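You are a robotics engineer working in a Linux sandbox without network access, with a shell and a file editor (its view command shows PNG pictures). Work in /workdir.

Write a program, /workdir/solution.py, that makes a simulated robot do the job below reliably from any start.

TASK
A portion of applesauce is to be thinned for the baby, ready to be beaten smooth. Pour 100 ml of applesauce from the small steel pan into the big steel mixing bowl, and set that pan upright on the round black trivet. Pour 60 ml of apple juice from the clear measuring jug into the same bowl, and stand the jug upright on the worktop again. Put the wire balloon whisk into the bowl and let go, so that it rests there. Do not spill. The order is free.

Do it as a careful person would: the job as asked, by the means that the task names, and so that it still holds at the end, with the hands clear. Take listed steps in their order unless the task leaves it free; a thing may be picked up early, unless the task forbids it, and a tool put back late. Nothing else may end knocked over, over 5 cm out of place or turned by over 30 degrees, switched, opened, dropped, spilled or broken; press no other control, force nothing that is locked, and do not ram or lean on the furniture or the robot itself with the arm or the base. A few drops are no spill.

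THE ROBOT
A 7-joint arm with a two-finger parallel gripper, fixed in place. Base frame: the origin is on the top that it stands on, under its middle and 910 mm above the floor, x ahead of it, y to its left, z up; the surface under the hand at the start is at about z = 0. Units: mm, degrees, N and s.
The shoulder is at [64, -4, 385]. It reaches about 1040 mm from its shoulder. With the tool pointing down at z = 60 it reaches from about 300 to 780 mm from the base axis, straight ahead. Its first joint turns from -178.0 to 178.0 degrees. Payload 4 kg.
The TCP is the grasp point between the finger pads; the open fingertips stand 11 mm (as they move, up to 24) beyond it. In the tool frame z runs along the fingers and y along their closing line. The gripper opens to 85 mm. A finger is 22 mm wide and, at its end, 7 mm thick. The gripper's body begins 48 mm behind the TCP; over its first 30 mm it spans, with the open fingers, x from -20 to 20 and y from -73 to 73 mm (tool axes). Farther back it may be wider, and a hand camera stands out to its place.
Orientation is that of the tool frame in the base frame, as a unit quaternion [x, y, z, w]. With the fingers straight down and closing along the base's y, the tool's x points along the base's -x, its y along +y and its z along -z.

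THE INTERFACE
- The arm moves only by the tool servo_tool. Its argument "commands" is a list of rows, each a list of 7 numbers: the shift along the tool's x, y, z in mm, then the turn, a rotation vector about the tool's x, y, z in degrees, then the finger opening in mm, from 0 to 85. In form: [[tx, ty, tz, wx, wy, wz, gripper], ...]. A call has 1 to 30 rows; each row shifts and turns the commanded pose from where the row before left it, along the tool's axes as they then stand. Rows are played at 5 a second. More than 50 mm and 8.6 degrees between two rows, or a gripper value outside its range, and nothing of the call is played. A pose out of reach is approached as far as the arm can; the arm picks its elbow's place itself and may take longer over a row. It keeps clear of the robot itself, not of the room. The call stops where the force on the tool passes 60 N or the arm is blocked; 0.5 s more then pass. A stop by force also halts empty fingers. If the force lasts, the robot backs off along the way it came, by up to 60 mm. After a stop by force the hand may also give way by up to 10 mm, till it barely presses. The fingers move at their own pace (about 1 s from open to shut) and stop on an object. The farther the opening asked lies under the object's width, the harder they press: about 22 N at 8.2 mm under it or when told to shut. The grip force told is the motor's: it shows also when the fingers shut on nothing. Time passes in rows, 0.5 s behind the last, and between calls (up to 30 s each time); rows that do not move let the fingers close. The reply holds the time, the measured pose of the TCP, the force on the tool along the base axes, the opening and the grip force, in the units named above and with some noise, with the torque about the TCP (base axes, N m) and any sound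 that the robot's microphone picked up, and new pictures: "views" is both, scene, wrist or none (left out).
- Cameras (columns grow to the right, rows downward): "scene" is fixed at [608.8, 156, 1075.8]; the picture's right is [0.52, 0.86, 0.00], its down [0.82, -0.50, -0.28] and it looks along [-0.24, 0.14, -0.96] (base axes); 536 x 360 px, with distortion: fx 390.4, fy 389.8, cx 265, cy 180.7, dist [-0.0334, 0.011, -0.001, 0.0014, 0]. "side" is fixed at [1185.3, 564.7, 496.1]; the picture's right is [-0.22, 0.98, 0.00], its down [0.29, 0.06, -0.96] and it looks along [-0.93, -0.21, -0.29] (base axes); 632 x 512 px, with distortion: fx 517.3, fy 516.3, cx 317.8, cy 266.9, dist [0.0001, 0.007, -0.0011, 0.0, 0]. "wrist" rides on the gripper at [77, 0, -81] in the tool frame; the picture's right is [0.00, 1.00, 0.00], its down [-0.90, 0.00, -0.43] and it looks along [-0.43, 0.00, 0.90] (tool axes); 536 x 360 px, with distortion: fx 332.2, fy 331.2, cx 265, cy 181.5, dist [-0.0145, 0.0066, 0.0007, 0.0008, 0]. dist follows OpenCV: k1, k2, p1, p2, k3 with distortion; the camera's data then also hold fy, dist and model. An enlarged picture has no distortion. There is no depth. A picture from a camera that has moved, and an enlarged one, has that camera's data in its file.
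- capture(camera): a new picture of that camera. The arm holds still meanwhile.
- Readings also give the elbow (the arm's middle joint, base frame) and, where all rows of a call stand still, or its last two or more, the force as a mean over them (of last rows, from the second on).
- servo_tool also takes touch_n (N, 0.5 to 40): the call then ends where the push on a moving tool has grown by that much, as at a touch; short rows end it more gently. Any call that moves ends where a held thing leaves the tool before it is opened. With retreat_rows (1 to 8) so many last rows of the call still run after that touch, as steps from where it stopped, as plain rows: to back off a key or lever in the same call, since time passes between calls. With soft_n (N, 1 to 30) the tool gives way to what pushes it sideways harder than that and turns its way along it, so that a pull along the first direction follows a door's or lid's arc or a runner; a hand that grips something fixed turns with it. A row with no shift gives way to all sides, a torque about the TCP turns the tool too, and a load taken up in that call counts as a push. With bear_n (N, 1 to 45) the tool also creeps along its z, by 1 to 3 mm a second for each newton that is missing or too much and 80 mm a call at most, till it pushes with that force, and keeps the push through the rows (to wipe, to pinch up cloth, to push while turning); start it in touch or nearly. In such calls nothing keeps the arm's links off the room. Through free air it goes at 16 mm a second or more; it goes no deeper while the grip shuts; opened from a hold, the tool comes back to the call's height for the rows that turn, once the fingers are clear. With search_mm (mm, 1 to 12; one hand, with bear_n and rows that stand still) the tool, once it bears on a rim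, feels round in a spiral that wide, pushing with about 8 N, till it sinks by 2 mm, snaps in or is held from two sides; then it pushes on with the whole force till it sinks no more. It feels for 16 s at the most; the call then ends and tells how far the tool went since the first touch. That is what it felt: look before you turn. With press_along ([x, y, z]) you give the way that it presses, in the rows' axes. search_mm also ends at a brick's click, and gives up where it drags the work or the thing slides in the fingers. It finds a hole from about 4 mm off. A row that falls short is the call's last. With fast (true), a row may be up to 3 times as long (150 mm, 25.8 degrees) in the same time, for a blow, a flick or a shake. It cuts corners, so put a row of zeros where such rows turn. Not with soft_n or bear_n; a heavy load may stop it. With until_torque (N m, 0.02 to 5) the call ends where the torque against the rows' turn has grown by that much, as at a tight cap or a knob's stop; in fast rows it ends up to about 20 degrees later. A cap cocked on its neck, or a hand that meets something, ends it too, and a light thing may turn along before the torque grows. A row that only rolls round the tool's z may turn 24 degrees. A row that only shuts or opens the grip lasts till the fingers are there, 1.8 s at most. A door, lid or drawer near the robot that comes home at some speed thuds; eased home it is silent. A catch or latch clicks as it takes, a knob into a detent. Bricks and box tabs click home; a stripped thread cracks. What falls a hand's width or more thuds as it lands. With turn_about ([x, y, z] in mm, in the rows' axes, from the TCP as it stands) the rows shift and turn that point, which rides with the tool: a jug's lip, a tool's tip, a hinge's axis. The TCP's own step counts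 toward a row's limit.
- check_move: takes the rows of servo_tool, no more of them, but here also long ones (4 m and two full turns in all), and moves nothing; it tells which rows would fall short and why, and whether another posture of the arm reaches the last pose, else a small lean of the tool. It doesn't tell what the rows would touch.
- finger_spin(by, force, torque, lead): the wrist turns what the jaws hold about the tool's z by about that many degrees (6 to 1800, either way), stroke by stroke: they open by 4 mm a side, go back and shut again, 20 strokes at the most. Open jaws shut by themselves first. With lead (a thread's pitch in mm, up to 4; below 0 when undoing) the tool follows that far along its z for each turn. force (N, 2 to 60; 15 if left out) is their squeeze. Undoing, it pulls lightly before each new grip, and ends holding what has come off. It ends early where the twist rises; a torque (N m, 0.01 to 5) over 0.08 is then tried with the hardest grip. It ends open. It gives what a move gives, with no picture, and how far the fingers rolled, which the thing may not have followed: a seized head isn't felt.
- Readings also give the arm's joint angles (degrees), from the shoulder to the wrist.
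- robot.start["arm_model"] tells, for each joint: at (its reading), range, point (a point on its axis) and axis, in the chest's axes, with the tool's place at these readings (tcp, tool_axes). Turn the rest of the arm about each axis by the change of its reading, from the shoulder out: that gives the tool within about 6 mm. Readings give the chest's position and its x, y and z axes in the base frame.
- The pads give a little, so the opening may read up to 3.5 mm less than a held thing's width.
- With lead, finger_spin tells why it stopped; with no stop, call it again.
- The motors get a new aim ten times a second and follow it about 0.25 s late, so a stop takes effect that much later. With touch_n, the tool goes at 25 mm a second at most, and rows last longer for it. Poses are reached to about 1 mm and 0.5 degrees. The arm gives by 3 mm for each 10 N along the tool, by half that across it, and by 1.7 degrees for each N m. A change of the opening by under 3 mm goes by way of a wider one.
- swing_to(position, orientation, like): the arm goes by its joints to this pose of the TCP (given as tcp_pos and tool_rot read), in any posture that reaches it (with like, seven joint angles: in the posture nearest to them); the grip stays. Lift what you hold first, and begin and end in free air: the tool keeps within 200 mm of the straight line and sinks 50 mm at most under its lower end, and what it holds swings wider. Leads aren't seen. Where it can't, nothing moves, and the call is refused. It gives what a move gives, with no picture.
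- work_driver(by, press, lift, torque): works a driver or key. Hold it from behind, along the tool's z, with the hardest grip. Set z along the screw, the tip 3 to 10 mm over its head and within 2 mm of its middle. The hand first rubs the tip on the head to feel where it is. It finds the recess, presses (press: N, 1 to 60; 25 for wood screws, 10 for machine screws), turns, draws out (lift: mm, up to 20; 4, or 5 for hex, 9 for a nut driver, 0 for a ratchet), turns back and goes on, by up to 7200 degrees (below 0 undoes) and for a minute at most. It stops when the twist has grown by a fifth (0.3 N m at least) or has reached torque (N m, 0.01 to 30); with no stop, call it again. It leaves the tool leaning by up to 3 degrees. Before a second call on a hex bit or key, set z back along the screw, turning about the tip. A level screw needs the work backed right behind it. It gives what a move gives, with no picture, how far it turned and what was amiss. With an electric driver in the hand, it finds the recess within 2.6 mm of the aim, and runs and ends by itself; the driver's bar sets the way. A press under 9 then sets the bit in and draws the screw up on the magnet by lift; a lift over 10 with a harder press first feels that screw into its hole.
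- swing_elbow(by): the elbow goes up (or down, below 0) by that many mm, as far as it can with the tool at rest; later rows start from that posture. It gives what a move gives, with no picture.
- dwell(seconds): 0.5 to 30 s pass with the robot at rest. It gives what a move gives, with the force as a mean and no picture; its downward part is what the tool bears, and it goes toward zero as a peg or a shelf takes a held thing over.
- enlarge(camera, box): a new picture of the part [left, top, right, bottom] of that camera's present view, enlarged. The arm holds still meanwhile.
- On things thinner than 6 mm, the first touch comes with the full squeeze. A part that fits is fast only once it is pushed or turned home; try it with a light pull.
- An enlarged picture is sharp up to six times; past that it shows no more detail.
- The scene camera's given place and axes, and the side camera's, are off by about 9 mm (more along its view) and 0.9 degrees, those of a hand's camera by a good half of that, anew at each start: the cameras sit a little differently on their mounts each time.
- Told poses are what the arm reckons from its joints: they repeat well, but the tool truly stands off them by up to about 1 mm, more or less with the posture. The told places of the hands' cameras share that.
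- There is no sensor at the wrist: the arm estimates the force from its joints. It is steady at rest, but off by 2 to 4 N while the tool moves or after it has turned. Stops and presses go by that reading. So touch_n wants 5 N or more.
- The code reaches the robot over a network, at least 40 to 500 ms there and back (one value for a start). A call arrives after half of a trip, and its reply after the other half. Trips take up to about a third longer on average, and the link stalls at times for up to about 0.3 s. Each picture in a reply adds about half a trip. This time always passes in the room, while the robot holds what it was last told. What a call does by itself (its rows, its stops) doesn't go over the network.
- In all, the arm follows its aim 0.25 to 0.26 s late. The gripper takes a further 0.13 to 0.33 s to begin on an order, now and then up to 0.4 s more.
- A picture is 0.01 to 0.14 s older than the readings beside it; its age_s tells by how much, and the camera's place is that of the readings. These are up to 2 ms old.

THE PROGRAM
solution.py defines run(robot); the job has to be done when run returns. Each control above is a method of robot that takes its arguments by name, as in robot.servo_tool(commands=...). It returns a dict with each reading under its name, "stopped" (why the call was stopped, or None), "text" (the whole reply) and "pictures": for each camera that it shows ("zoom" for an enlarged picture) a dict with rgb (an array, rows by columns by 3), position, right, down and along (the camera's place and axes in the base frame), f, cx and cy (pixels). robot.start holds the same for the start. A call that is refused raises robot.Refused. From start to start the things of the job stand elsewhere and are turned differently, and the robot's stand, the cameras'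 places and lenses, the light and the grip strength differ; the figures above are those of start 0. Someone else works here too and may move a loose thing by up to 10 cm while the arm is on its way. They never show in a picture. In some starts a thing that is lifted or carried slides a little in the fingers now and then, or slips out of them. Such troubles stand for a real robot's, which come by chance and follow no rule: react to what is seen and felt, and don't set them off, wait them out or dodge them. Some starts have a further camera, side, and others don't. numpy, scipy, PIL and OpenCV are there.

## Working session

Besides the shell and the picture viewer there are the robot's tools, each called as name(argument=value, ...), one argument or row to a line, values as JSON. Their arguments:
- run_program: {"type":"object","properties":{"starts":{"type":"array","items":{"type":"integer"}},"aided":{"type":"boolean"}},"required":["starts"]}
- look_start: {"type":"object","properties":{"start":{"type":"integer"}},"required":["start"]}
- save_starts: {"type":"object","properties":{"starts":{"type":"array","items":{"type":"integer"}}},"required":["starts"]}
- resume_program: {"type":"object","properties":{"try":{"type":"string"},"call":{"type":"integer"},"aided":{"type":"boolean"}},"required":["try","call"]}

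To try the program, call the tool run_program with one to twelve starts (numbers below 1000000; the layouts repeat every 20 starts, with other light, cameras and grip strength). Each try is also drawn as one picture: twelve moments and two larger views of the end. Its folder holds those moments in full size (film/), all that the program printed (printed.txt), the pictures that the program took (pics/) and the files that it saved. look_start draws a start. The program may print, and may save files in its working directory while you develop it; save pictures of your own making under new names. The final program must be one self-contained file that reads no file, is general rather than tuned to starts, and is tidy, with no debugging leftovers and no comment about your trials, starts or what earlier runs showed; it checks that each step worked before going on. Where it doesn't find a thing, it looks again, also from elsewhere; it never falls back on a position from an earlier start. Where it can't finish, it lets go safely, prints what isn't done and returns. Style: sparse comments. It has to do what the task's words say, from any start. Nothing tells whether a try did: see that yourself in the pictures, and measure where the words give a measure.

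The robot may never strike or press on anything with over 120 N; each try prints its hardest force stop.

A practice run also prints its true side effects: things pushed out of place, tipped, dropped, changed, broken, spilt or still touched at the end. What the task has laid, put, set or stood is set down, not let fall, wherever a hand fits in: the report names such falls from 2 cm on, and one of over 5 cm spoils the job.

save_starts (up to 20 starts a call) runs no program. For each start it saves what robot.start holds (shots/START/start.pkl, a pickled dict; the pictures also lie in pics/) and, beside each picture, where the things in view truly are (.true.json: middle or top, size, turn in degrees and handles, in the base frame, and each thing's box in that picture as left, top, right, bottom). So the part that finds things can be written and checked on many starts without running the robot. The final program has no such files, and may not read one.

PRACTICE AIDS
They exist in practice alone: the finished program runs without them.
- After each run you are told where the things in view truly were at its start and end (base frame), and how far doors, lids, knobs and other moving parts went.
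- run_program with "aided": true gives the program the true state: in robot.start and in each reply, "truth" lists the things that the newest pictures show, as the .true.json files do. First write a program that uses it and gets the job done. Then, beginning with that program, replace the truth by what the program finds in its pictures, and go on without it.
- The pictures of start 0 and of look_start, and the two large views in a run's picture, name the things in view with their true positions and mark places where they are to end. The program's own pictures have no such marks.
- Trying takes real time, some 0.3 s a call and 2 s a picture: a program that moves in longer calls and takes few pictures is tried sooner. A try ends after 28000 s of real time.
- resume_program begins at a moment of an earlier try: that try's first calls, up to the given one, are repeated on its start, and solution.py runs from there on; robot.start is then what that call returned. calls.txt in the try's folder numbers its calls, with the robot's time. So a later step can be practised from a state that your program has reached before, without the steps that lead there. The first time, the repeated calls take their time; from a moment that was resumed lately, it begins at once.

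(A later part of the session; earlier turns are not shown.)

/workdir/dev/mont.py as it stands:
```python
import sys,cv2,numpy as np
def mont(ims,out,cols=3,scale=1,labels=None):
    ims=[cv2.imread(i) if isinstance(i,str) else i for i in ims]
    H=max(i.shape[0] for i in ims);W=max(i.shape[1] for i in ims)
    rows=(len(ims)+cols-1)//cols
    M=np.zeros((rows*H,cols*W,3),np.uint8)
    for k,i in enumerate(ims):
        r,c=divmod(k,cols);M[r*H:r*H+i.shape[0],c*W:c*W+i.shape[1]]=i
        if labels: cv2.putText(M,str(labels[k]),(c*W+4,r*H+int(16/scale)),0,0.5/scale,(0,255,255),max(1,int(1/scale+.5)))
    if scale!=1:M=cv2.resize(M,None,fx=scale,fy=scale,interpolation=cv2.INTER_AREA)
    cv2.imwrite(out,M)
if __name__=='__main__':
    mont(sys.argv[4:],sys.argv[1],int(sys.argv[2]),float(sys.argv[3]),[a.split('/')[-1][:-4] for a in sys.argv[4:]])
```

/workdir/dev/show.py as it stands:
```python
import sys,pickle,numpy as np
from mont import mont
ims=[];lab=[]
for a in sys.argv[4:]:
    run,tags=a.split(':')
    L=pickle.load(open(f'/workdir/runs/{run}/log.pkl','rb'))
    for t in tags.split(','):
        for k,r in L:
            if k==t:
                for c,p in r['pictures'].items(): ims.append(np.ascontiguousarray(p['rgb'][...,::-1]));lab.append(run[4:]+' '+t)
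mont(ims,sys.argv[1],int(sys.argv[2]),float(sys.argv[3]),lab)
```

run_program(
  starts=[21,24,44,53],
  aided=true,
)

```text
start 21: the program ran to its end; ended at 154 s after 75 calls; force stops 0; side effects: measuring jug tipped; spilled 147 ml or g; mixing bowl was pushed out of place; something was spilt; picture: runs/009_start21/film.png
truly, at the start (base frame, mm): milk pan middle [428.0, 18.0, 49.0], turned 25.0 degrees; steel mixing bowl middle [310.0, 390.0, 63.0], turned -90.0 degrees; trivet top [130.0, 610.0, 18.0], turned -90.0 degrees; measuring jug middle [410.0, 690.0, 73.0], turned -103.0 degrees; whisk middle [503.0, 397.0, 27.0], turned -80.0 degrees
truly, at the end (base frame, mm): milk pan middle [428.0, 18.0, 49.0], turned 25.0 degrees; steel mixing bowl middle [281.0, 331.0, 63.0], turned -115.0 degrees; trivet top [130.0, 610.0, 18.0], turned -90.0 degrees; measuring jug middle [386.0, 586.0, 57.0], turned -28.0 degrees; whisk middle [503.0, 397.0, 27.0], turned -80.0 degrees; trivet middle [130.0, 610.0, 9.0], turned -90.0 degrees; front right burner knob middle [234.0, 815.0, 16.0], turned to 230.0 degrees (shut 0.0, open 245.0); potato masher middle [-76.0, 500.0, 29.0], turned -90.0 degrees; back right burner knob middle [234.0, 915.0, 16.0], turned to 0.0 degrees (shut 0.0, open 245.0)
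truly, parts that move: front right burner knob turns from 0 (shut) to 245 (open) degrees: 230 at the start, 230 to 230 on the way, 230 at the end; back right burner knob turns from 0 (shut) to 245 (open) degrees: 0 at the start, 0 to 0 on the way, 0 at the end

start 24: the program ran to its end; ended at 160 s after 75 calls; force stops 0; side effects: measuring jug tipped; spilled 142 ml or g; measuring jug was dropped, not set down; something was spilt; picture: runs/009_start24/film.png
truly, at the start (base frame, mm): milk pan middle [476.0, 49.0, 49.0], turned -94.0 degrees; steel mixing bowl middle [310.0, 390.0, 63.0], turned -90.0 degrees; trivet top [130.0, 610.0, 18.0], turned -90.0 degrees; measuring jug middle [409.0, 678.0, 73.0], turned -91.0 degrees; main worktop top [110.0, 114.0, 0.0], turned -90.0 degrees; whisk middle [510.0, 420.0, 27.0], turned -90.0 degrees; hand blender middle [-9.0, 279.0, 30.0], turned 112.0 degrees; blender button middle [-130.0, 231.0, 58.0], slid to -0.0 (shut 0.0, open 3.0); potato masher middle [-76.0, 500.0, 29.0], turned -90.0 degrees
truly, at the end (base frame, mm): milk pan middle [476.0, 49.0, 49.0], turned -94.0 degrees; steel mixing bowl middle [343.0, 361.0, 63.0], turned -102.0 degrees; trivet top [130.0, 610.0, 18.0], turned -90.0 degrees; measuring jug middle [260.0, 688.0, 54.0], turned 172.0 degrees; main worktop top [110.0, 114.0, 0.0], turned -90.0 degrees; whisk middle [510.0, 420.0, 27.0], turned -90.0 degrees; trivet middle [130.0, 610.0, 9.0], turned -90.0 degrees; back right burner knob middle [234.0, 915.0, 16.0], turned to 0.0 degrees (shut 0.0, open 245.0); potato masher middle [-76.0, 500.0, 29.0], turned -90.0 degrees
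truly, parts that move: blender button slides from 0 (shut) to 3 (open) mm: -0 at the start, -0 to -0 on the way, -0 at the end; front right burner knob turns from 0 (shut) to 245 (open) degrees: 230 at the start, 230 to 230 on the way, 230 at the end; back right burner knob turns from 0 (shut) to 245 (open) degrees: 0 at the start, 0 to 0 on the way, 0 at the end

start 44: the program ran to its end; ended at 160 s after 75 calls; force stops 0; side effects: measuring jug tipped; spilled 145 ml or g; measuring jug was dropped, not set down; something was spilt; picture: runs/009_start44/film.png
truly, at the start (base frame, mm): milk pan middle [476.0, 49.0, 49.0], turned -94.0 degrees; steel mixing bowl middle [310.0, 390.0, 63.0], turned -90.0 degrees; trivet top [130.0, 610.0, 18.0], turned -90.0 degrees; measuring jug middle [409.0, 678.0, 73.0], turned -91.0 degrees; main worktop top [110.0, 114.0, 0.0], turned -90.0 degrees; whisk middle [510.0, 420.0, 27.0], turned -90.0 degrees; blender plug middle [220.0, 53.0, 69.0], turned 180.0 degrees
truly, at the end (base frame, mm): milk pan middle [476.0, 49.0, 49.0], turned -94.0 degrees; steel mixing bowl middle [307.0, 391.0, 63.0], turned -162.0 degrees; trivet top [130.0, 610.0, 18.0], turned -90.0 degrees; measuring jug middle [516.0, 678.0, 48.0], turned -12.0 degrees; main worktop top [110.0, 114.0, 0.0], turned -90.0 degrees; whisk middle [510.0, 420.0, 27.0], turned -90.0 degrees; front right burner knob middle [234.0, 815.0, 16.0], turned to 230.0 degrees (shut 0.0, open 245.0); trivet middle [130.0, 610.0, 9.0], turned -90.0 degrees; back right burner knob middle [234.0, 915.0, 16.0], turned to 0.0 degrees (shut 0.0, open 245.0)
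truly, parts that move: front right burner knob turns from 0 (shut) to 245 (open) degrees: 230 at the start, 230 to 230 on the way, 230 at the end; blender rotor turns from 0 (shut) to 360 (open) degrees: 0 at the start, 0 to 0 on the way, 0 at the end; back right burner knob turns from 0 (shut) to 245 (open) degrees: 0 at the start, 0 to 0 on the way, 0 at the end

start 53: the program ran to its end; ended at 142 s after 75 calls; force stops 0; side effects: measuring jug tipped; whisk on the floor; spilled 147 ml or g; something was spilt; picture: runs/009_start53/film.png
truly, at the start (base frame, mm): milk pan middle [442.0, 47.0, 49.0], turned -136.0 degrees; steel mixing bowl middle [310.0, 390.0, 63.0], turned -90.0 degrees; trivet top [210.0, 641.0, 18.0], turned -96.0 degrees; measuring jug middle [424.0, 704.0, 73.0], turned -89.0 degrees; whisk middle [510.0, 420.0, 27.0], turned -90.0 degrees; potato masher middle [-76.0, 500.0, 29.0], turned -90.0 degrees; hand blender middle [-9.0, 279.0, 30.0], turned 112.0 degrees; blender button middle [-130.0, 231.0, 58.0], slid to -0.0 (shut 0.0, open 3.0)
truly, at the end (base frame, mm): milk pan middle [442.0, 47.0, 49.0], turned -136.0 degrees; steel mixing bowl middle [270.0, 371.0, 67.0], turned -99.0 degrees; trivet top [210.0, 641.0, 18.0], turned -96.0 degrees; measuring jug middle [515.0, 584.0, 57.0], turned -69.0 degrees; whisk middle [713.0, 425.0, -896.0], turned 113.0 degrees; trivet middle [210.0, 641.0, 9.0], turned -96.0 degrees; front right burner knob middle [234.0, 815.0, 16.0], turned to 230.0 degrees (shut 0.0, open 245.0); back right burner knob middle [234.0, 915.0, 16.0], turned to 0.0 degrees (shut 0.0, open 245.0)
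truly, parts that move: blender button slides from 0 (shut) to 3 (open) mm: -0 at the start, -0 to -0 on the way, -0 at the end; front right burner knob turns from 0 (shut) to 245 (open) degrees: 230 at the start, 230 to 230 on the way, 230 at the end; back right burner knob turns from 0 (shut) to 245 (open) degrees: 0 at the start, 0 to 0 on the way, 0 at the end
```

```bash
cd /workdir; for d in runs/009*; do echo $d; grep -v swing $d/out.txt; done; python3 dev/show.py tmp/a.png 4 0.7 009_start21:E2,E2t,E3,E3t,G5,G5t,G5p,G5pt,G3,G3t,RIM
```

```text
runs/009_start21
E2 23.6 14.7 21.2 [(0, 0.0)] [(0, 0.0)] [(4, 39.0)] [0. 1. 0.] [(33, 109.0)] 29.0 [(5, 159.0)] 
E3 23.6 14.1 21.2 [(0, 0.0)] [(0, 0.0)] [(7, 32.0)] [ 0.  1. -1.] [(47, 101.0)] 40.0 [(8, 150.0)] 
G5 24.3 11.4 48.4 [(0, 0.0)] [(1, -2.0)] [(4, 35.0)] [-0.  1.  1.] [(26, 102.0)] 21.0 [(5, 152.0)] 
G5p 23.2 0.5 8.8 [(13, -16.0)] [(11, -11.0)] [(4, -4.0)] [ 3.  6. -0.] [(0, 0.0)] 38.0 [(0, 0.0)] 
STOP time: 132.8
tcp_pos: [391.0, 523.8, 113.5]
tool_rot: [0.867, -0.005, 0.498, 0.006]
ft_force: [-0.3, 0.2, 8.4]
torque: [-0.07, 0.36, 0.34]
finger_gap: 23.1
grip_force: 0.1
joint angles: [113.7, 82.1, 58.0, 86.9, 4.2, 28.5, -100.0]
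elbow: [-99.9, 385.9, 437.8]
joints allow a turn about the tool's z of: [120.0, -320.0]
chest position: [-0.1, -0.1, 384.9]
chest axes: [[1.0, 0.0, 0.0], [0.0, 1.0, 0.0001], [0.0, -0.0001, 1.0]]
stopped in row 5: the held thing left the tool; the commanded pose is now the measured one
G3 20.9 0.1 23.1 [(39, -37.0)] [(41, -37.0)] [(45, -33.0)] [-0. -0. 28.] 
RIM 19.4 19.7 0.0 [(86, -23.0)] [(86, -23.0)] [(86, -23.0)] [0. 2. 2.] 
runs/009_start24
E2 20.9 21.2 21.2 [(0, 0.0)] [(0, 0.0)] [(4, 39.0)] [0. 0. 0.] [(39, 105.0)] 32.0 [(8, 147.0)] 
E3 21.0 20.7 21.2 [(0, 0.0)] [(0, 0.0)] [(6, 34.0)] [2. 0. 2.] [(43, 100.0)] 42.0 [(7, 145.0)] 
G5 20.3 12.5 48.4 [(0, 0.0)] [(3, -2.0)] [(5, 30.0)] [0. 2. 4.] [(30, 95.0)] 25.0 [(4, 151.0)] 
G5p 20.2 8.7 49.7 [(0, -1.0)] [(3, -4.0)] [(8, 28.0)] [1. 0. 0.] [(37, 93.0)] 45.0 STOP time: 119.2
tcp_pos: [348.4, 516.8, 292.5]
tool_rot: [0.903, 0.075, 0.279, 0.317]
ft_force: [-0.6, -3.8, 6.1]
torque: [0.42, 0.24, 0.29]
finger_gap: 61.6
grip_force: 0.0
joint angles: [77.9, 66.3, -8.3, 35.7, 48.0, 108.6, -70.7]
elbow: [145.7, 374.9, 555.0]
joints allow a turn about the tool's z of: [110.0, -250.0]
chest position: [0.1, -0.0, 385.0]
chest axes: [[1.0, 0.0, 0.0], [0.0, 1.0, 0.0], [0.0, 0.0, 1.0]]
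stopped in row 3: the held thing left the tool; the commanded pose is now the measured one
[(83, -32.0)] 
STOP time: 137.3
tcp_pos: [378.9, 541.6, 167.8]
tool_rot: [0.9, 0.044, 0.285, 0.326]
ft_force: [-0.2, -3.7, 5.1]
mean force: [-0.31, -3.64, 5.29]
torque: [0.23, 0.26, 0.28]
finger_gap: 0.0
grip_force: 16.0
joint angles: [79.6, 86.5, 17.3, 12.2, 26.9, 108.6, -65.9]
elbow: [141.9, 412.0, 408.1]
joints allow a turn about the tool's z of: [110.0, -240.0]
chest position: [0.1, -0.0, 385.0]
chest axes: [[1.0, 0.0, 0.0], [0.0, 1.0, 0.0], [0.0, 0.0, 1.0]]
stopped in row 11: the held thing left the tool; the commanded pose is now the measured one
G3 19.9 16.0 0.0 [(83, -29.0)] [(83, -29.0)] [(83, -29.0)] [-199.  163.  -26.] 
RIM 17.0 17.4 0.0 [(83, -29.0)] [(83, -29.0)] [(83, -29.0)] [-185.  191.   44.] 
runs/009_start44
E2 30.8 18.5 21.2 [(0, 0.0)] [(0, 0.0)] [(1, 47.0)] [0. 1. 1.] [(33, 110.0)] 32.0 [(3, 162.0)] 
E3 30.8 18.2 21.2 [(0, 0.0)] [(0, 0.0)] [(0, 50.0)] [0. 0. 1.] [(44, 103.0)] 43.0 [(4, 151.0)] 
G5 29.5 15.3 49.1 [(1, -1.0)] [(4, -5.0)] [(1, 42.0)] [2. 5. 7.] [(27, 94.0)] 25.0 [(2, 164.0)] 
G5p 30.6 5.6 49.6 [(0, 0.0)] [(3, -3.0)] [(13, 23.0)] [ 0.  1. -0.] STOP time: 115.6
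tcp_pos: [353.0, 508.3, 294.4]
tool_rot: [0.901, 0.097, 0.286, 0.313]
ft_force: [-1.2, -2.5, -4.4]
torque: [-0.06, -1.26, 0.15]
finger_gap: 63.6
grip_force: 0.0
joint angles: [90.7, 64.3, 33.7, 44.4, 16.1, 95.9, -57.8]
elbow: [62.1, 381.3, 563.9]
joints allow a turn about the tool's z of: [130.0, -250.0]
chest position: [0.0, 0.1, 384.8]
chest axes: [[1.0, 0.0, 0.0], [0.0, 1.0, 0.0], [0.0, 0.0, 1.0]]
stopped in row 10: the held thing left the tool; the commanded pose is now the measured one
[(61, -15.0)] 38.0 [(86, -50.0)] 
G3 24.8 24.8 0.0 [(86, -50.0)] [(86, -50.0)] [(86, -50.0)] [ 1. -1. -0.] 
RIM 24.7 25.2 0.0 [(86, -50.0)] [(86, -50.0)] [(86, -50.0)] [ 1. -1. -1.] 
runs/009_start53
E2 33.8 13.7 21.2 [(0, 0.0)] [(0, 0.0)] [(7, 33.0)] [-0.  1. -0.] [(32, 112.0)] 25.0 [(7, 151.0)] 
E3 33.9 13.9 21.2 [(0, 0.0)] [(0, 0.0)] [(11, 23.0)] [1. 1. 1.] [(50, 98.0)] 36.0 [(14, 138.0)] 
G5 29.7 12.6 47.9 [(0, 0.0)] [(1, -1.0)] [(3, 33.0)] [-0.  3. -0.] [(30, 18.0)] 27.0 [(5, 149.0)] 
G5p 33.7 14.6 10.4 [(0, 0.0)] [(1, -1.0)] [(4, 37.0)] [17. 30.  1.] STOP time: 99.5
tcp_pos: [385.9, 578.9, 293.5]
tool_rot: [0.952, -0.026, 0.304, 0.005]
ft_force: [-3.5, 0.7, 2.3]
torque: [-0.21, -0.46, 0.23]
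finger_gap: 5.6
grip_force: 0.1
joint angles: [92.9, 51.6, 37.9, 65.1, 5.6, 58.4, -75.7]
elbow: [50.2, 332.0, 643.0]
joints allow a turn about the tool's z of: [130.0, -280.0]
chest position: [0.1, -0.1, 384.9]
chest axes: [[1.0, 0.0, 0.0], [0.0, 1.0, 0.0], [0.0, 0.0, 1.0]]
heard: thud
stopped in row 1: the held thing left the tool; the commanded pose is now the measured one
[(86, -40.0)] 28.0 [(86, -40.0)] 
G3 33.6 14.5 10.0 [(86, -23.0)] [(83, -19.0)] [(83, 32.0)] [-0.  1.  0.] 
RIM 27.2 27.5 0.0 [(86, -23.0)] [(86, -23.0)] [(86, -23.0)] [-0.  0.  1.] 
```

View /workdir/tmp/a.png

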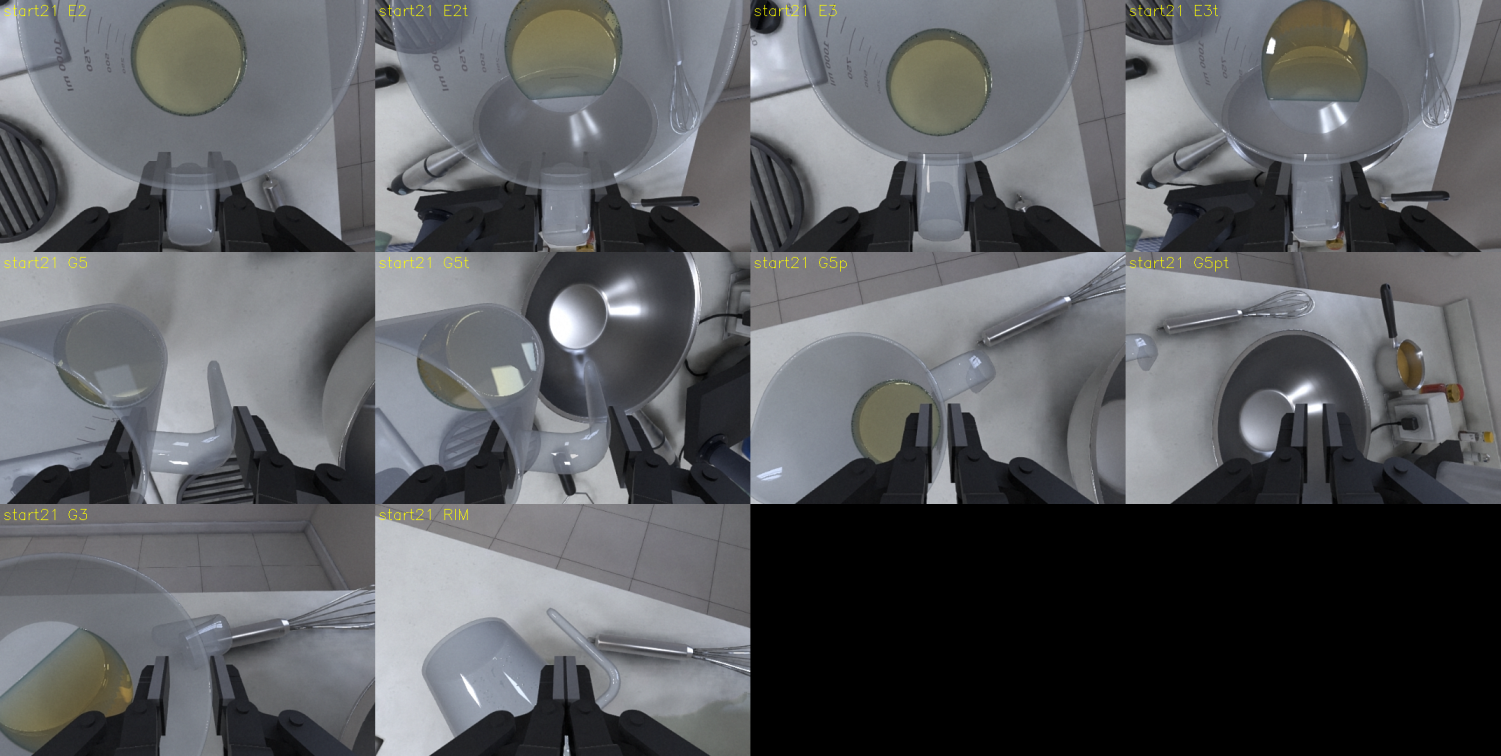

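```bash
cd /workdir; ls; ls dev runs; wc -l dev/*.py; cat dev/base.py dev/kin.py dev/view.py dev/look.py
```

```text
dev
pics
runs
shots
solution.py
start0
tmp
dev:
base.py
g1.py
g2.py
kin.py
lib0.py
look.py
mont.py
mount4.npy
off.py
show.py
view.py

runs:
002_start7
003_start0
004_start4
005_start4
006_start2
006_start4
006_start6
007_start0
007_start13
008_start1
008_start11
008_start15
008_start16
008_start19
008_start24
008_start3
008_start33
008_start5
008_start7
008_start8
008_start9
009_start21
009_start24
009_start44
009_start53
   52 dev/base.py
   16 dev/g1.py
   36 dev/g2.py
   45 dev/kin.py
  231 dev/lib0.py
   61 dev/look.py
   13 dev/mont.py
   81 dev/off.py
   11 dev/show.py
   53 dev/view.py
  599 total
import pickle
import numpy as np
from scipy.spatial.transform import Rotation as Rot


def unit(v):
    v = np.asarray(v, float)
    return v / np.linalg.norm(v)


def rot(axis, deg):
    return Rot.from_rotvec(unit(axis) * np.radians(deg)).as_matrix()

DOWN = np.diag([-1.0, 1.0, -1.0])
def down(yaw, pitch=0):
    return rot([0,0,1], yaw) @ DOWN @ rot([0,1,0], pitch)

class Arm:
    def __init__(s, robot):
        s.r = robot
        s.last = robot.start
        s.sync()
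        s.g = 85 if s.last['grip_force'] < 5 else 0
        s.log = []
    def sync(s):
        s.p = np.array(s.last['tcp_pos'], float)
        s.R = Rot.from_quat(s.last['tool_rot']).as_matrix()
    def move(s, p=None, R=None, v=40, w=8, g=None, still=0, **kw):
        p = s.p if p is None else np.array(p, float)
        R = s.R if R is None else R
        if g is not None: s.g = g
        rv = Rot.from_matrix(s.R.T @ R).as_rotvec(degrees=True)
        n = max(1, int(np.ceil(max(np.linalg.norm(p - s.p) / v, np.linalg.norm(rv) / w))))
        rows = []
        Rc = s.R
        for i in range(n):
            rows.append([*map(float, Rc.T @ (p - s.p) / n), *map(float, rv / n), s.g])
            Rc = Rc @ Rot.from_rotvec(rv / n, degrees=True).as_matrix()
        rows += [[0]*6+[s.g]]*still
        for i in range(0, len(rows), 30):
            k = dict(kw)
            if i + 30 < len(rows): k.pop('views', None)
            s.last = s.r.servo_tool(commands=rows[i:i + 30], **k)
            if s.last['stopped']:
                print('STOP', s.last['text']); s.sync(); return s.last
        s.p, s.R = p, R
        return s.last
    def keep(s, tag, rep):
        s.log.append((tag, rep))
        return rep
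    def save(s):
        pickle.dump(s.log, open('log.pkl', 'wb'))

class Chain:
    """Forward and inverse kinematics from the arm model that the robot reports."""

    def __init__(self, start):
        m = start["arm_model"]
        origin, axes = np.array(start["chest position"]), np.array(start["chest axes"])
        self.at = np.array(m["at"], float)
        self.lo, self.hi = np.array(m["range"], float).T
        self.point = np.array(m["point"]) @ axes + origin
        self.axis = np.array([unit(a) for a in np.array(m["axis"]) @ axes])
        self.tcp = np.array(m["tcp"]) @ axes + origin
        self.tool = Rot.from_matrix((np.array(m["tool_axes"]) @ axes).T).as_matrix()
        self.K = np.array([np.cross(np.eye(3), a) for a in self.axis])
        self.K2 = self.K @ self.K

    def forward(self, q):
        """Tool poses, joint points and joint axes for a batch of joint angles."""
        t = np.radians(q - self.at)[..., None, None]
        turns = np.eye(3) + np.sin(t) * self.K + (1 - np.cos(t)) * self.K2
        R, p = np.broadcast_to(np.eye(3), (len(q), 3, 3)), np.zeros((len(q), 3))
        points, axes = [], []
        for j in range(7):
            points.append(R @ self.point[j] + p)
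            axes.append(R @ self.axis[j])
            R = R @ turns[:, j]
            p = points[-1] - R @ self.point[j]
        return R @ self.tcp + p, R @ self.tool, np.stack(points, 1), np.stack(axes, 1)

    def inverse(self, q, p, R, steps=30, margin=3):
        q = np.array(q, float)
        for _ in range(steps):
            tp, tR, points, axes = self.forward(q)
            err = np.concatenate([p - tp, 300 * Rot.from_matrix(R @ tR.transpose(0, 2, 1)).as_rotvec()], 1)
            miss = np.linalg.norm(err, axis=1)
            if miss.max() < 0.2:
                break
            J = np.concatenate([np.cross(axes, tp[:, None] - points), 300 * axes], 2)
            for _ in range(2):
                dq = (J @ np.linalg.solve(J.transpose(0, 2, 1) @ J + 100 * np.eye(6), err[..., None]))[..., 0]
                J = J * ~(((q >= self.hi - margin) & (dq > 0)) | ((q <= self.lo + margin) & (dq < 0)))[..., None]
            dq = np.degrees(dq)
            dq /= np.maximum(1, np.abs(dq).max(1, keepdims=True) / 20)
            q = np.clip(q + dq, self.lo + margin, self.hi - margin)
        return q, miss

import cv2
from scipy.optimize import least_squares
from scipy import ndimage


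class View:
    """A picture with its camera; mount is a correction (shift, turn) in the camera's own axes."""

    def __init__(self, pic, mount=None):
        self.rgb = np.asarray(pic["rgb"])
        self.told = np.array(pic["position"], float)
        self.told_axes = Rot.from_matrix(np.array([pic["right"], pic["down"], pic["along"]]).T).as_matrix()
        self.f = np.array([pic["f"], pic.get("fy", pic["f"])])
        self.c = np.array([pic["cx"], pic["cy"]])
        self.dist = np.array(pic.get("dist", np.zeros(5)), float)
        self.size = np.array(self.rgb.shape[1::-1])
        self.log = np.log(cv2.GaussianBlur(self.rgb.astype(np.float32), (0, 0), 0.7) + 25)
        self.grey = cv2.GaussianBlur(self.rgb.astype(np.float32).mean(2), (0, 0), 0.7)
        self.correct(np.zeros(6) if mount is None else mount)

    def correct(self, mount):
        self.eye = self.told + self.told_axes @ mount[:3]
        self.axes = self.told_axes @ Rot.from_rotvec(mount[3:], degrees=True).as_matrix()

    def project(self, points):
        c = (np.asarray(points, float) - self.eye) @ self.axes
        z = np.maximum(c[..., 2], 1.0)
        x, y = np.clip(c[..., 0] / z, -2, 2), np.clip(c[..., 1] / z, -2, 2)
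        k1, k2, p1, p2, k3 = self.dist
        r2 = x * x + y * y
        k = 1 + r2 * (k1 + r2 * (k2 + r2 * k3))
        return np.stack([x * k + 2 * p1 * x * y + p2 * (r2 + 2 * x * x),
                         y * k + 2 * p2 * x * y + p1 * (r2 + 2 * y * y)], -1) * self.f + self.c

    def rays(self, uv):
        uv = (np.asarray(uv, float).reshape(-1, 1, 2) - self.c) / self.f
        xy = cv2.undistortPoints(uv, np.eye(3), self.dist)[:, 0]
        return np.c_[xy, np.ones(len(xy))] @ self.axes.T

    def on_plane(self, uv, z):
        d = self.rays(uv)
        return self.eye + d * ((z - self.eye[2]) / d[:, 2:])

    def inside(self, uv, margin=3):
        return np.all((uv > margin) & (uv < self.size - 1 - margin), -1)


def sample(image, uv):
    uv = np.asarray(uv, np.float32)
    flat = uv.reshape(len(uv), -1, 2)
    out = cv2.remap(image, flat[..., 0], flat[..., 1], cv2.INTER_LINEAR, borderMode=cv2.BORDER_REPLICATE)
    return out.reshape(uv.shape[:-1] + image.shape[2:])

def cam_mount(start):
    w = start['pictures']['wrist']
    R = Rot.from_quat(start['tool_rot']).as_matrix()
    return R.T @ (w['position'] - start['tcp_pos']), R.T @ np.array([w['right'], w['down'], w['along']]).T

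def look_pose(mount, target, az, el, dist, roll=0):
    a = np.array([np.cos(np.radians(az))*np.cos(np.radians(el)), np.sin(np.radians(az))*np.cos(np.radians(el)), -np.sin(np.radians(el))])
    right = np.array([np.sin(np.radians(az)), -np.cos(np.radians(az)), 0])
    C = np.array([right, np.cross(a, right), a]).T @ rot([0,0,1], roll)
    R = Rot.from_matrix(C @ mount[1].T).as_matrix()
    return np.array(target) - dist*a - R @ mount[0], R

def swing(a, ch, p, R):
    q0 = np.array(a.last['joint angles'])
    rng = np.random.default_rng(0)
    seeds = np.clip(np.array([40,40,0,70,0,50,0]) + rng.normal(size=(150,7))*[30,20,30,20,90,60,100], ch.lo, ch.hi)
    q, miss = ch.inverse(seeds, p, R)
    P = ch.forward(q)[2]
    cost = np.abs(q-q0).sum(1)*0.3 - P[:,3,2] + 1e4*(miss>1) + 1e3*(q[:,1]<0)
    i = cost.argmin()
    if miss[i] > 1:
        print('no ik', p); return False
    try:
        a.last = a.r.swing_to(position=list(map(float,p)), orientation=list(map(float,Rot.from_matrix(R).as_quat())), like=list(map(float,q[i])))
    except a.r.Refused as e:
        print('refused', e); return False
    print('swing', q[i].round(), a.last['joint angles'], a.last['time'], a.last['stopped'], (p-a.last['tcp_pos']).round(1))
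    a.sync()
    return True

def tell(tag, r, name):
    t = [t for t in r.get('truth', []) if t['name'] == name]
    print(tag, r['time'], r['tcp_pos'], 'F', r.get('mean force', r['ft_force']), 'T', r['torque'], 'gap', r['finger_gap'], r['grip_force'], r['joint angles'], r['stopped'],
          [{k:v for k,v in x.items() if k not in ('name','size','box')} for x in t], [l for l in r['text'].split('\n') if l.split(':')[0] not in ('time','tcp_pos','tool_rot','ft_force','mean force','torque','finger_gap','grip_force','joint angles','elbow','chest position','chest axes',"joints allow a turn about the tool's z of")])

def frame(z, y):
    z = unit(z); y = unit(y); return np.array([np.cross(y,z), y, z]).T

def zoom_at(robot, cam, pic, p, half):
    v = View(pic); u = v.project(np.array(p,float)); h = half*v.f[0]/((np.array(p)-v.eye)@v.axes[:,2])
    box = [max(0,u[0]-h),max(0,u[1]-h),min(v.size[0],u[0]+h),min(v.size[1],u[1]+h)]
    return robot.enlarge(camera=cam, box=[float(b) for b in box])

def truth(r, n):
    t = [t for t in r['truth'] if t['name']==n][0]
    R = rot([0,0,1], t['yaw'])
    off = {'milk pan':[75.5,-4,0],'measuring jug':[15,0,0]}.get(n,[0,0,0])
    c = np.array(t.get('centre', t.get('top'))) - R@off; c[2]=0
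    return c, R

def about(a, point, axis, deg, step, still=0, **kw):
    n = int(np.ceil(abs(deg)/step)); rows=[]; T = rot(axis, deg/n)
    for i in range(n):
        p = point + T@(a.p-point)
        rows.append([*map(float,a.R.T@(p-a.p)), *map(float,a.R.T@unit(axis)*deg/n), a.g])
        a.p, a.R = p, T@a.R
    rows += [[0]*6+[a.g]]*still
    for i in range(0,len(rows),30):
        a.last = a.r.servo_tool(commands=rows[i:i+30], **(kw if i+30>=len(rows) else {}))
    return a.last
```

```bash
cd /workdir; cat dev/off.py dev/show.py dev/mont.py; cat shots/0/*.true.json 2>/dev/null | head -100; ls shots/0 shots/0/pics
```

```text
np.set_printoptions(precision=2, suppress=True, linewidth=200)
def circle(c, r, n=120):
    t = np.linspace(0, 2*np.pi, n, endpoint=False)
    return np.array(c) + np.c_[r*np.cos(t), r*np.sin(t), 0*t]

def find_edges(v, curve, reach, sign=0):
    uv = v.project(curve)
    t = np.gradient(uv, axis=0); t /= np.linalg.norm(t, axis=1, keepdims=True)+1e-9
    n = np.c_[t[:,1], -t[:,0]]
    s = np.arange(-reach-1, reach+1.01, 0.5)
    pts = uv[:,None,None] + s[None,:,None,None]*n[:,None,None] + np.arange(-2,3)[None,None,:,None]*t[:,None,None]
    prof = sample(v.grey, pts).mean(2)
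    g = prof[:,2:]-prof[:,:-2]; s = s[1:-1]
    g = np.abs(g) if sign==0 else np.maximum(sign*g,0)
    peak = (g[:,1:-1]>=g[:,2:])&(g[:,1:-1]>=g[:,:-2])
    sc = np.minimum(g[:,1:-1],12+0.1*g[:,1:-1])*peak*np.exp(-0.5*(s[1:-1]/reach*1.3)**2)
    k = sc.argmax(1)+1; i = np.arange(len(uv))
    a,b,c = g[i,k-1],g[i,k],g[i,k+1]
    d = s[k] + 0.25*np.clip((a-c)/(a-2*b+c-1e-9),-1,1)
    w = np.clip((b-0.8)/4,0,1)*v.inside(uv)*(sc.max(1)>0)
    return uv+d[:,None]*n, n, w

def fit(curves, x0, sig, reaches=(10,6,4,3,2,2,1.5)):
    """curves(x) -> list of (view, pts, sign)"""
    x0 = np.array(x0,float); x = x0.copy(); sig=np.array(sig,float)
    for reach in reaches:
        E = [find_edges(v,c,reach,s) for v,c,s in curves(x)]
        def res(x):
            return np.concatenate([((v.project(c)-e[0])*e[1]).sum(1)*e[2] for (v,c,s),e in zip(curves(x),E)]+[(x-x0)/sig*0.3])
        r = least_squares(res, x, loss='cauchy', f_scale=max(0.4,reach/4), diff_step=None, x_scale=sig, max_nfev=30)
        x = r.x
    f = r.fun[:-len(x)]; f=f[f!=0]
    print('median resid', np.median(np.abs(f)), len(f))
    return x

def draw(items, out, cols=3, up=1, step=1):
    from mont import mont
    ims = {}
    for v,c,*_ in items:
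        im = ims.setdefault(id(v), cv2.resize(np.ascontiguousarray(v.rgb[...,::-1]),None,fx=up,fy=up,interpolation=cv2.INTER_CUBIC))
        for u in ((v.project(c)+.5)*up-.5)[::step]:
            if 0<=u[0]<im.shape[1]-1 and 0<=u[1]<im.shape[0]-1: cv2.circle(im,(int(round(u[0])),int(round(u[1]))),1,(0,255,0),-1)
    mont(list(ims.values()), out, cols)

def load(run):
    V={}
    for t,r in pickle.load(open(f'/workdir/runs/{run}/log.pkl','rb')):
        for c,p in r['pictures'].items():
            V[t if c in('wrist','zoom') else t+'_'+c]=View(p)
    return V

def tri(obs):
    A=np.zeros((3,3));b=np.zeros(3)
    for v,uv in obs:
        d=unit(v.rays([uv])[0]);M=np.eye(3)-np.outer(d,d);A+=M;b+=M@v.eye
    p=np.linalg.solve(A,b)
    return p,[np.linalg.norm(v.project(p)-uv).round(1) for v,uv in obs]

def place(pts, x, y, yaw, z=0):
    return np.asarray(pts) @ rot([0,0,1], yaw).T + [x,y,z]

def sil(eye, prof):
    """silhouette of a surface of revolution about z, eye in local frame; prof rows (r,z)"""
    r,z = np.asarray(prof).T
    s = np.gradient(r)/np.gradient(z)
    d = np.hypot(*eye[:2]); a = np.arctan2(eye[1],eye[0])
    c = np.clip((r + s*(eye[2]-z))/d,-1,1)
    return [np.c_[r*np.cos(a+k*np.arccos(c)), r*np.sin(a+k*np.arccos(c)), z] for k in (1,-1)]

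def rect(v, origin, ex, ey, xr, yr, s=3, grid=10):
    xs=np.arange(xr[0],xr[1],1/s); ys=np.arange(yr[1],yr[0],-1/s)
    P=np.array(origin)+xs[None,:,None]*np.array(ex)+ys[:,None,None]*np.array(ey)
    im=np.ascontiguousarray(sample(v.rgb,v.project(P))[...,::-1])
    for x in range(int(np.ceil(xr[0]/grid))*grid,xr[1],grid):
        for y in range(int(np.ceil(yr[0]/grid))*grid,yr[1],grid):
            cv2.circle(im,(int((x-xr[0])*s),int((yr[1]-y)*s)),1,(0,255,0) if x%50 or y%50 else (0,0,255),-1)
        if x%(2*grid)==0: cv2.putText(im,str(x),(int((x-xr[0])*s)-10,12),0,0.4,(0,255,255))
    for y in range(int(np.ceil(yr[0]/grid))*grid,yr[1],grid):
        if y%(2*grid)==0: cv2.putText(im,str(y),(0,int((yr[1]-y)*s)+4),0,0.4,(0,255,255))
    return im
import sys,pickle,numpy as np
from mont import mont
ims=[];lab=[]
for a in sys.argv[4:]:
    run,tags=a.split(':')
    L=pickle.load(open(f'/workdir/runs/{run}/log.pkl','rb'))
    for t in tags.split(','):
        for k,r in L:
            if k==t:
                for c,p in r['pictures'].items(): ims.append(np.ascontiguousarray(p['rgb'][...,::-1]));lab.append(run[4:]+' '+t)
mont(ims,sys.argv[1],int(sys.argv[2]),float(sys.argv[3]),lab)
import sys,cv2,numpy as np
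def mont(ims,out,cols=3,scale=1,labels=None):
    ims=[cv2.imread(i) if isinstance(i,str) else i for i in ims]
    H=max(i.shape[0] for i in ims);W=max(i.shape[1] for i in ims)
    rows=(len(ims)+cols-1)//cols
    M=np.zeros((rows*H,cols*W,3),np.uint8)
    for k,i in enumerate(ims):
        r,c=divmod(k,cols);M[r*H:r*H+i.shape[0],c*W:c*W+i.shape[1]]=i
        if labels: cv2.putText(M,str(labels[k]),(c*W+4,r*H+int(16/scale)),0,0.5/scale,(0,255,255),max(1,int(1/scale+.5)))
    if scale!=1:M=cv2.resize(M,None,fx=scale,fy=scale,interpolation=cv2.INTER_AREA)
    cv2.imwrite(out,M)
if __name__=='__main__':
    mont(sys.argv[4:],sys.argv[1],int(sys.argv[2]),float(sys.argv[3]),[a.split('/')[-1][:-4] for a in sys.argv[4:]])
shots/0:
pics
start.pkl

shots/0/pics:
000_scene.json
000_scene.png
000_scene.true.json
000_side.json
000_side.png
000_side.true.json
000_wrist.json
000_wrist.png
000_wrist.true.json
```

```bash
cd /workdir; python3 dev/mont.py tmp/a.png 4 0.9 $(for i in 0 1 2 3 4 5 6 7 8 9 10 11; do echo shots/$i/pics/000_scene.png; done); python3 dev/show.py tmp/b.png 4 0.9 008_start1:start,bowl,pan,panz,whisk,whiskz,triv,jug,jugz,jugb,jugbz; cat shots/0/pics/000_scene.true.json | tr -d ' \n'; cat solution.py | tail -50
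```

```text
{"time_s":0.0,"things":[{"name":"milkpan","centre":[447.0,140.0,49.0],"size":[288.0,145.0,98.0],"yaw":-167.0,"tilt":0,"foot_top_z":[0.0,98.0],"handles":[[365.0,117.0,76.0]],"box":[186,192,273,285]},{"name":"steelmixingbowl","centre":[310.0,390.0,63.0],"size":[260.0,256.0,125.0],"yaw":-90.0,"tilt":0,"foot_top_z":[0.0,125.0],"box":[234,93,333,186]},{"name":"trivet","top":[130.0,610.0,18.0],"size":[122.0,122.0],"yaw":-90.0},{"name":"measuringjug","centre":[368.0,718.0,73.0],"size":[173.0,120.0,145.0],"yaw":52.0,"tilt":0,"foot_top_z":[0.0,145.0],"handles":[[418.0,781.0,80.0]],"box":[364,72,431,132]},{"name":"mainworktop","top":[110.0,114.0,0.0],"size":[1220.0,920.0],"yaw":-90.0},{"name":"whisk","centre":[510.0,420.0,27.0],"size":[289.0,56.0,53.0],"yaw":-90.0,"tilt":0,"foot_top_z":[0.0,53.0],"handles":[[508.0,500.0,14.0]],"box":[284,178,371,234]},{"name":"blenderplug","centre":[220.0,53.0,69.0],"size":[30.0,47.0,43.0],"yaw":180.0,"tilt":90,"foot_top_z":[45.0,92.0],"box":[153,168,167,183]}]}    v = View(pic); u = v.project(np.array(p,float)); h = half*v.f[0]/((np.array(p)-v.eye)@v.axes[:,2])
    box = [max(0,u[0]-h),max(0,u[1]-h),min(v.size[0],u[0]+h),min(v.size[1],u[1]+h)]
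    return robot.enlarge(camera=cam, box=[float(b) for b in box])

def truth(r, n):
    t = [t for t in r['truth'] if t['name']==n][0]
    R = rot([0,0,1], t['yaw'])
    off = {'milk pan':[75.5,-4,0],'measuring jug':[15,0,0]}.get(n,[0,0,0])
    c = np.array(t.get('centre', t.get('top'))) - R@off; c[2]=0
    return c, R

def about(a, point, axis, deg, step, still=0, **kw):
    n = int(np.ceil(abs(deg)/step)); rows=[]; T = rot(axis, deg/n)
    for i in range(n):
        p = point + T@(a.p-point)
        rows.append([*map(float,a.R.T@(p-a.p)), *map(float,a.R.T@unit(axis)*deg/n), a.g])
        a.p, a.R = p, T@a.R
    rows += [[0]*6+[a.g]]*still
    for i in range(0,len(rows),30):
        a.last = a.r.servo_tool(commands=rows[i:i+30], **(kw if i+30>=len(rows) else {}))
    return a.last
import time, sys
def run(robot):
    sys.stdout = open('out.txt','w')
    a = Arm(robot); ch = Chain(robot.start); a.keep('start', robot.start); m = cam_mount(robot.start)
    n='measuring jug'
    G1=lambda p: rot([0,1,0],90-p) @ frame([0,0,-1],[0,1,0])
    G5=lambda p: rot([1,0,0],90-p) @ frame([0,0,-1],[1,0,0])
    Z=rot([0,0,1],-38)
    def st(r):
        return [(k['tilt'],k['foot_top_z'][0]) for k in r['truth'] if k['name']==n]
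    for i,(tag,Rl,loc,op) in enumerate([('E2',G1(80),[73,0,124],45),('E3',G1(70),[77,0,125],45),('G5',G5(90),[79.5,0,124],65),('G5p',G5(55),[79.5,0,122],65),('G3',G5(30),[96.5,-5,92],30),('RIM',Z@G5(45),Z@[58,0,130],30)]):
        c, Rp = truth(a.last, n)
        R = Rp @ Rl; p = c + Rp @ loc
        if i==0:
            if not swing(a, ch, p-R[:,2]*130, R): break
        a.move(p-R[:,2]*70, R, g=op); r0=st(a.move(p, v=20))
        r=a.move(g=0, still=2); f=r['grip_force']; r1=st(r)
        a.move(g=max(0,r['finger_gap']-8.2*16/f), still=3)
        r=a.keep(tag,a.move(p+[0,0,50], v=8, still=8, views='wrist'))
        print(tag,f,r['grip_force'],r['finger_gap'],r0,r1,st(r), (p+[0,0,50]-r['tcp_pos']).round(), end=' ')
        if tag!='RIM' and st(r)[0][0]<15:
            q=p+[0,0,100]-unit([*c[:2],0])*110
            a.move(p+[0,0,170], v=20);a.move(q+[0,0,70], v=20)
            r=a.keep(tag+'t',a.move(R=rot(-Rp[:,1],45)@R, w=5, still=4, views='wrist')); print(st(r), np.degrees((Rot.from_quat(r['tool_rot'])*Rot.from_matrix(R).inv()).magnitude()).round(), end=' ')
            a.sync(); a.move(q+[0,0,70],R=R,w=6); r=a.move(p+[0,0,170], v=20); print(st(r), end=' ')
        print()
        a.move(p+[0,0,30], v=20); a.move(p, v=8); a.move(g=op, still=1); a.move(p-R[:,2]*70, views='wrist')
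        a.save()
    sys.stdout.close()
```

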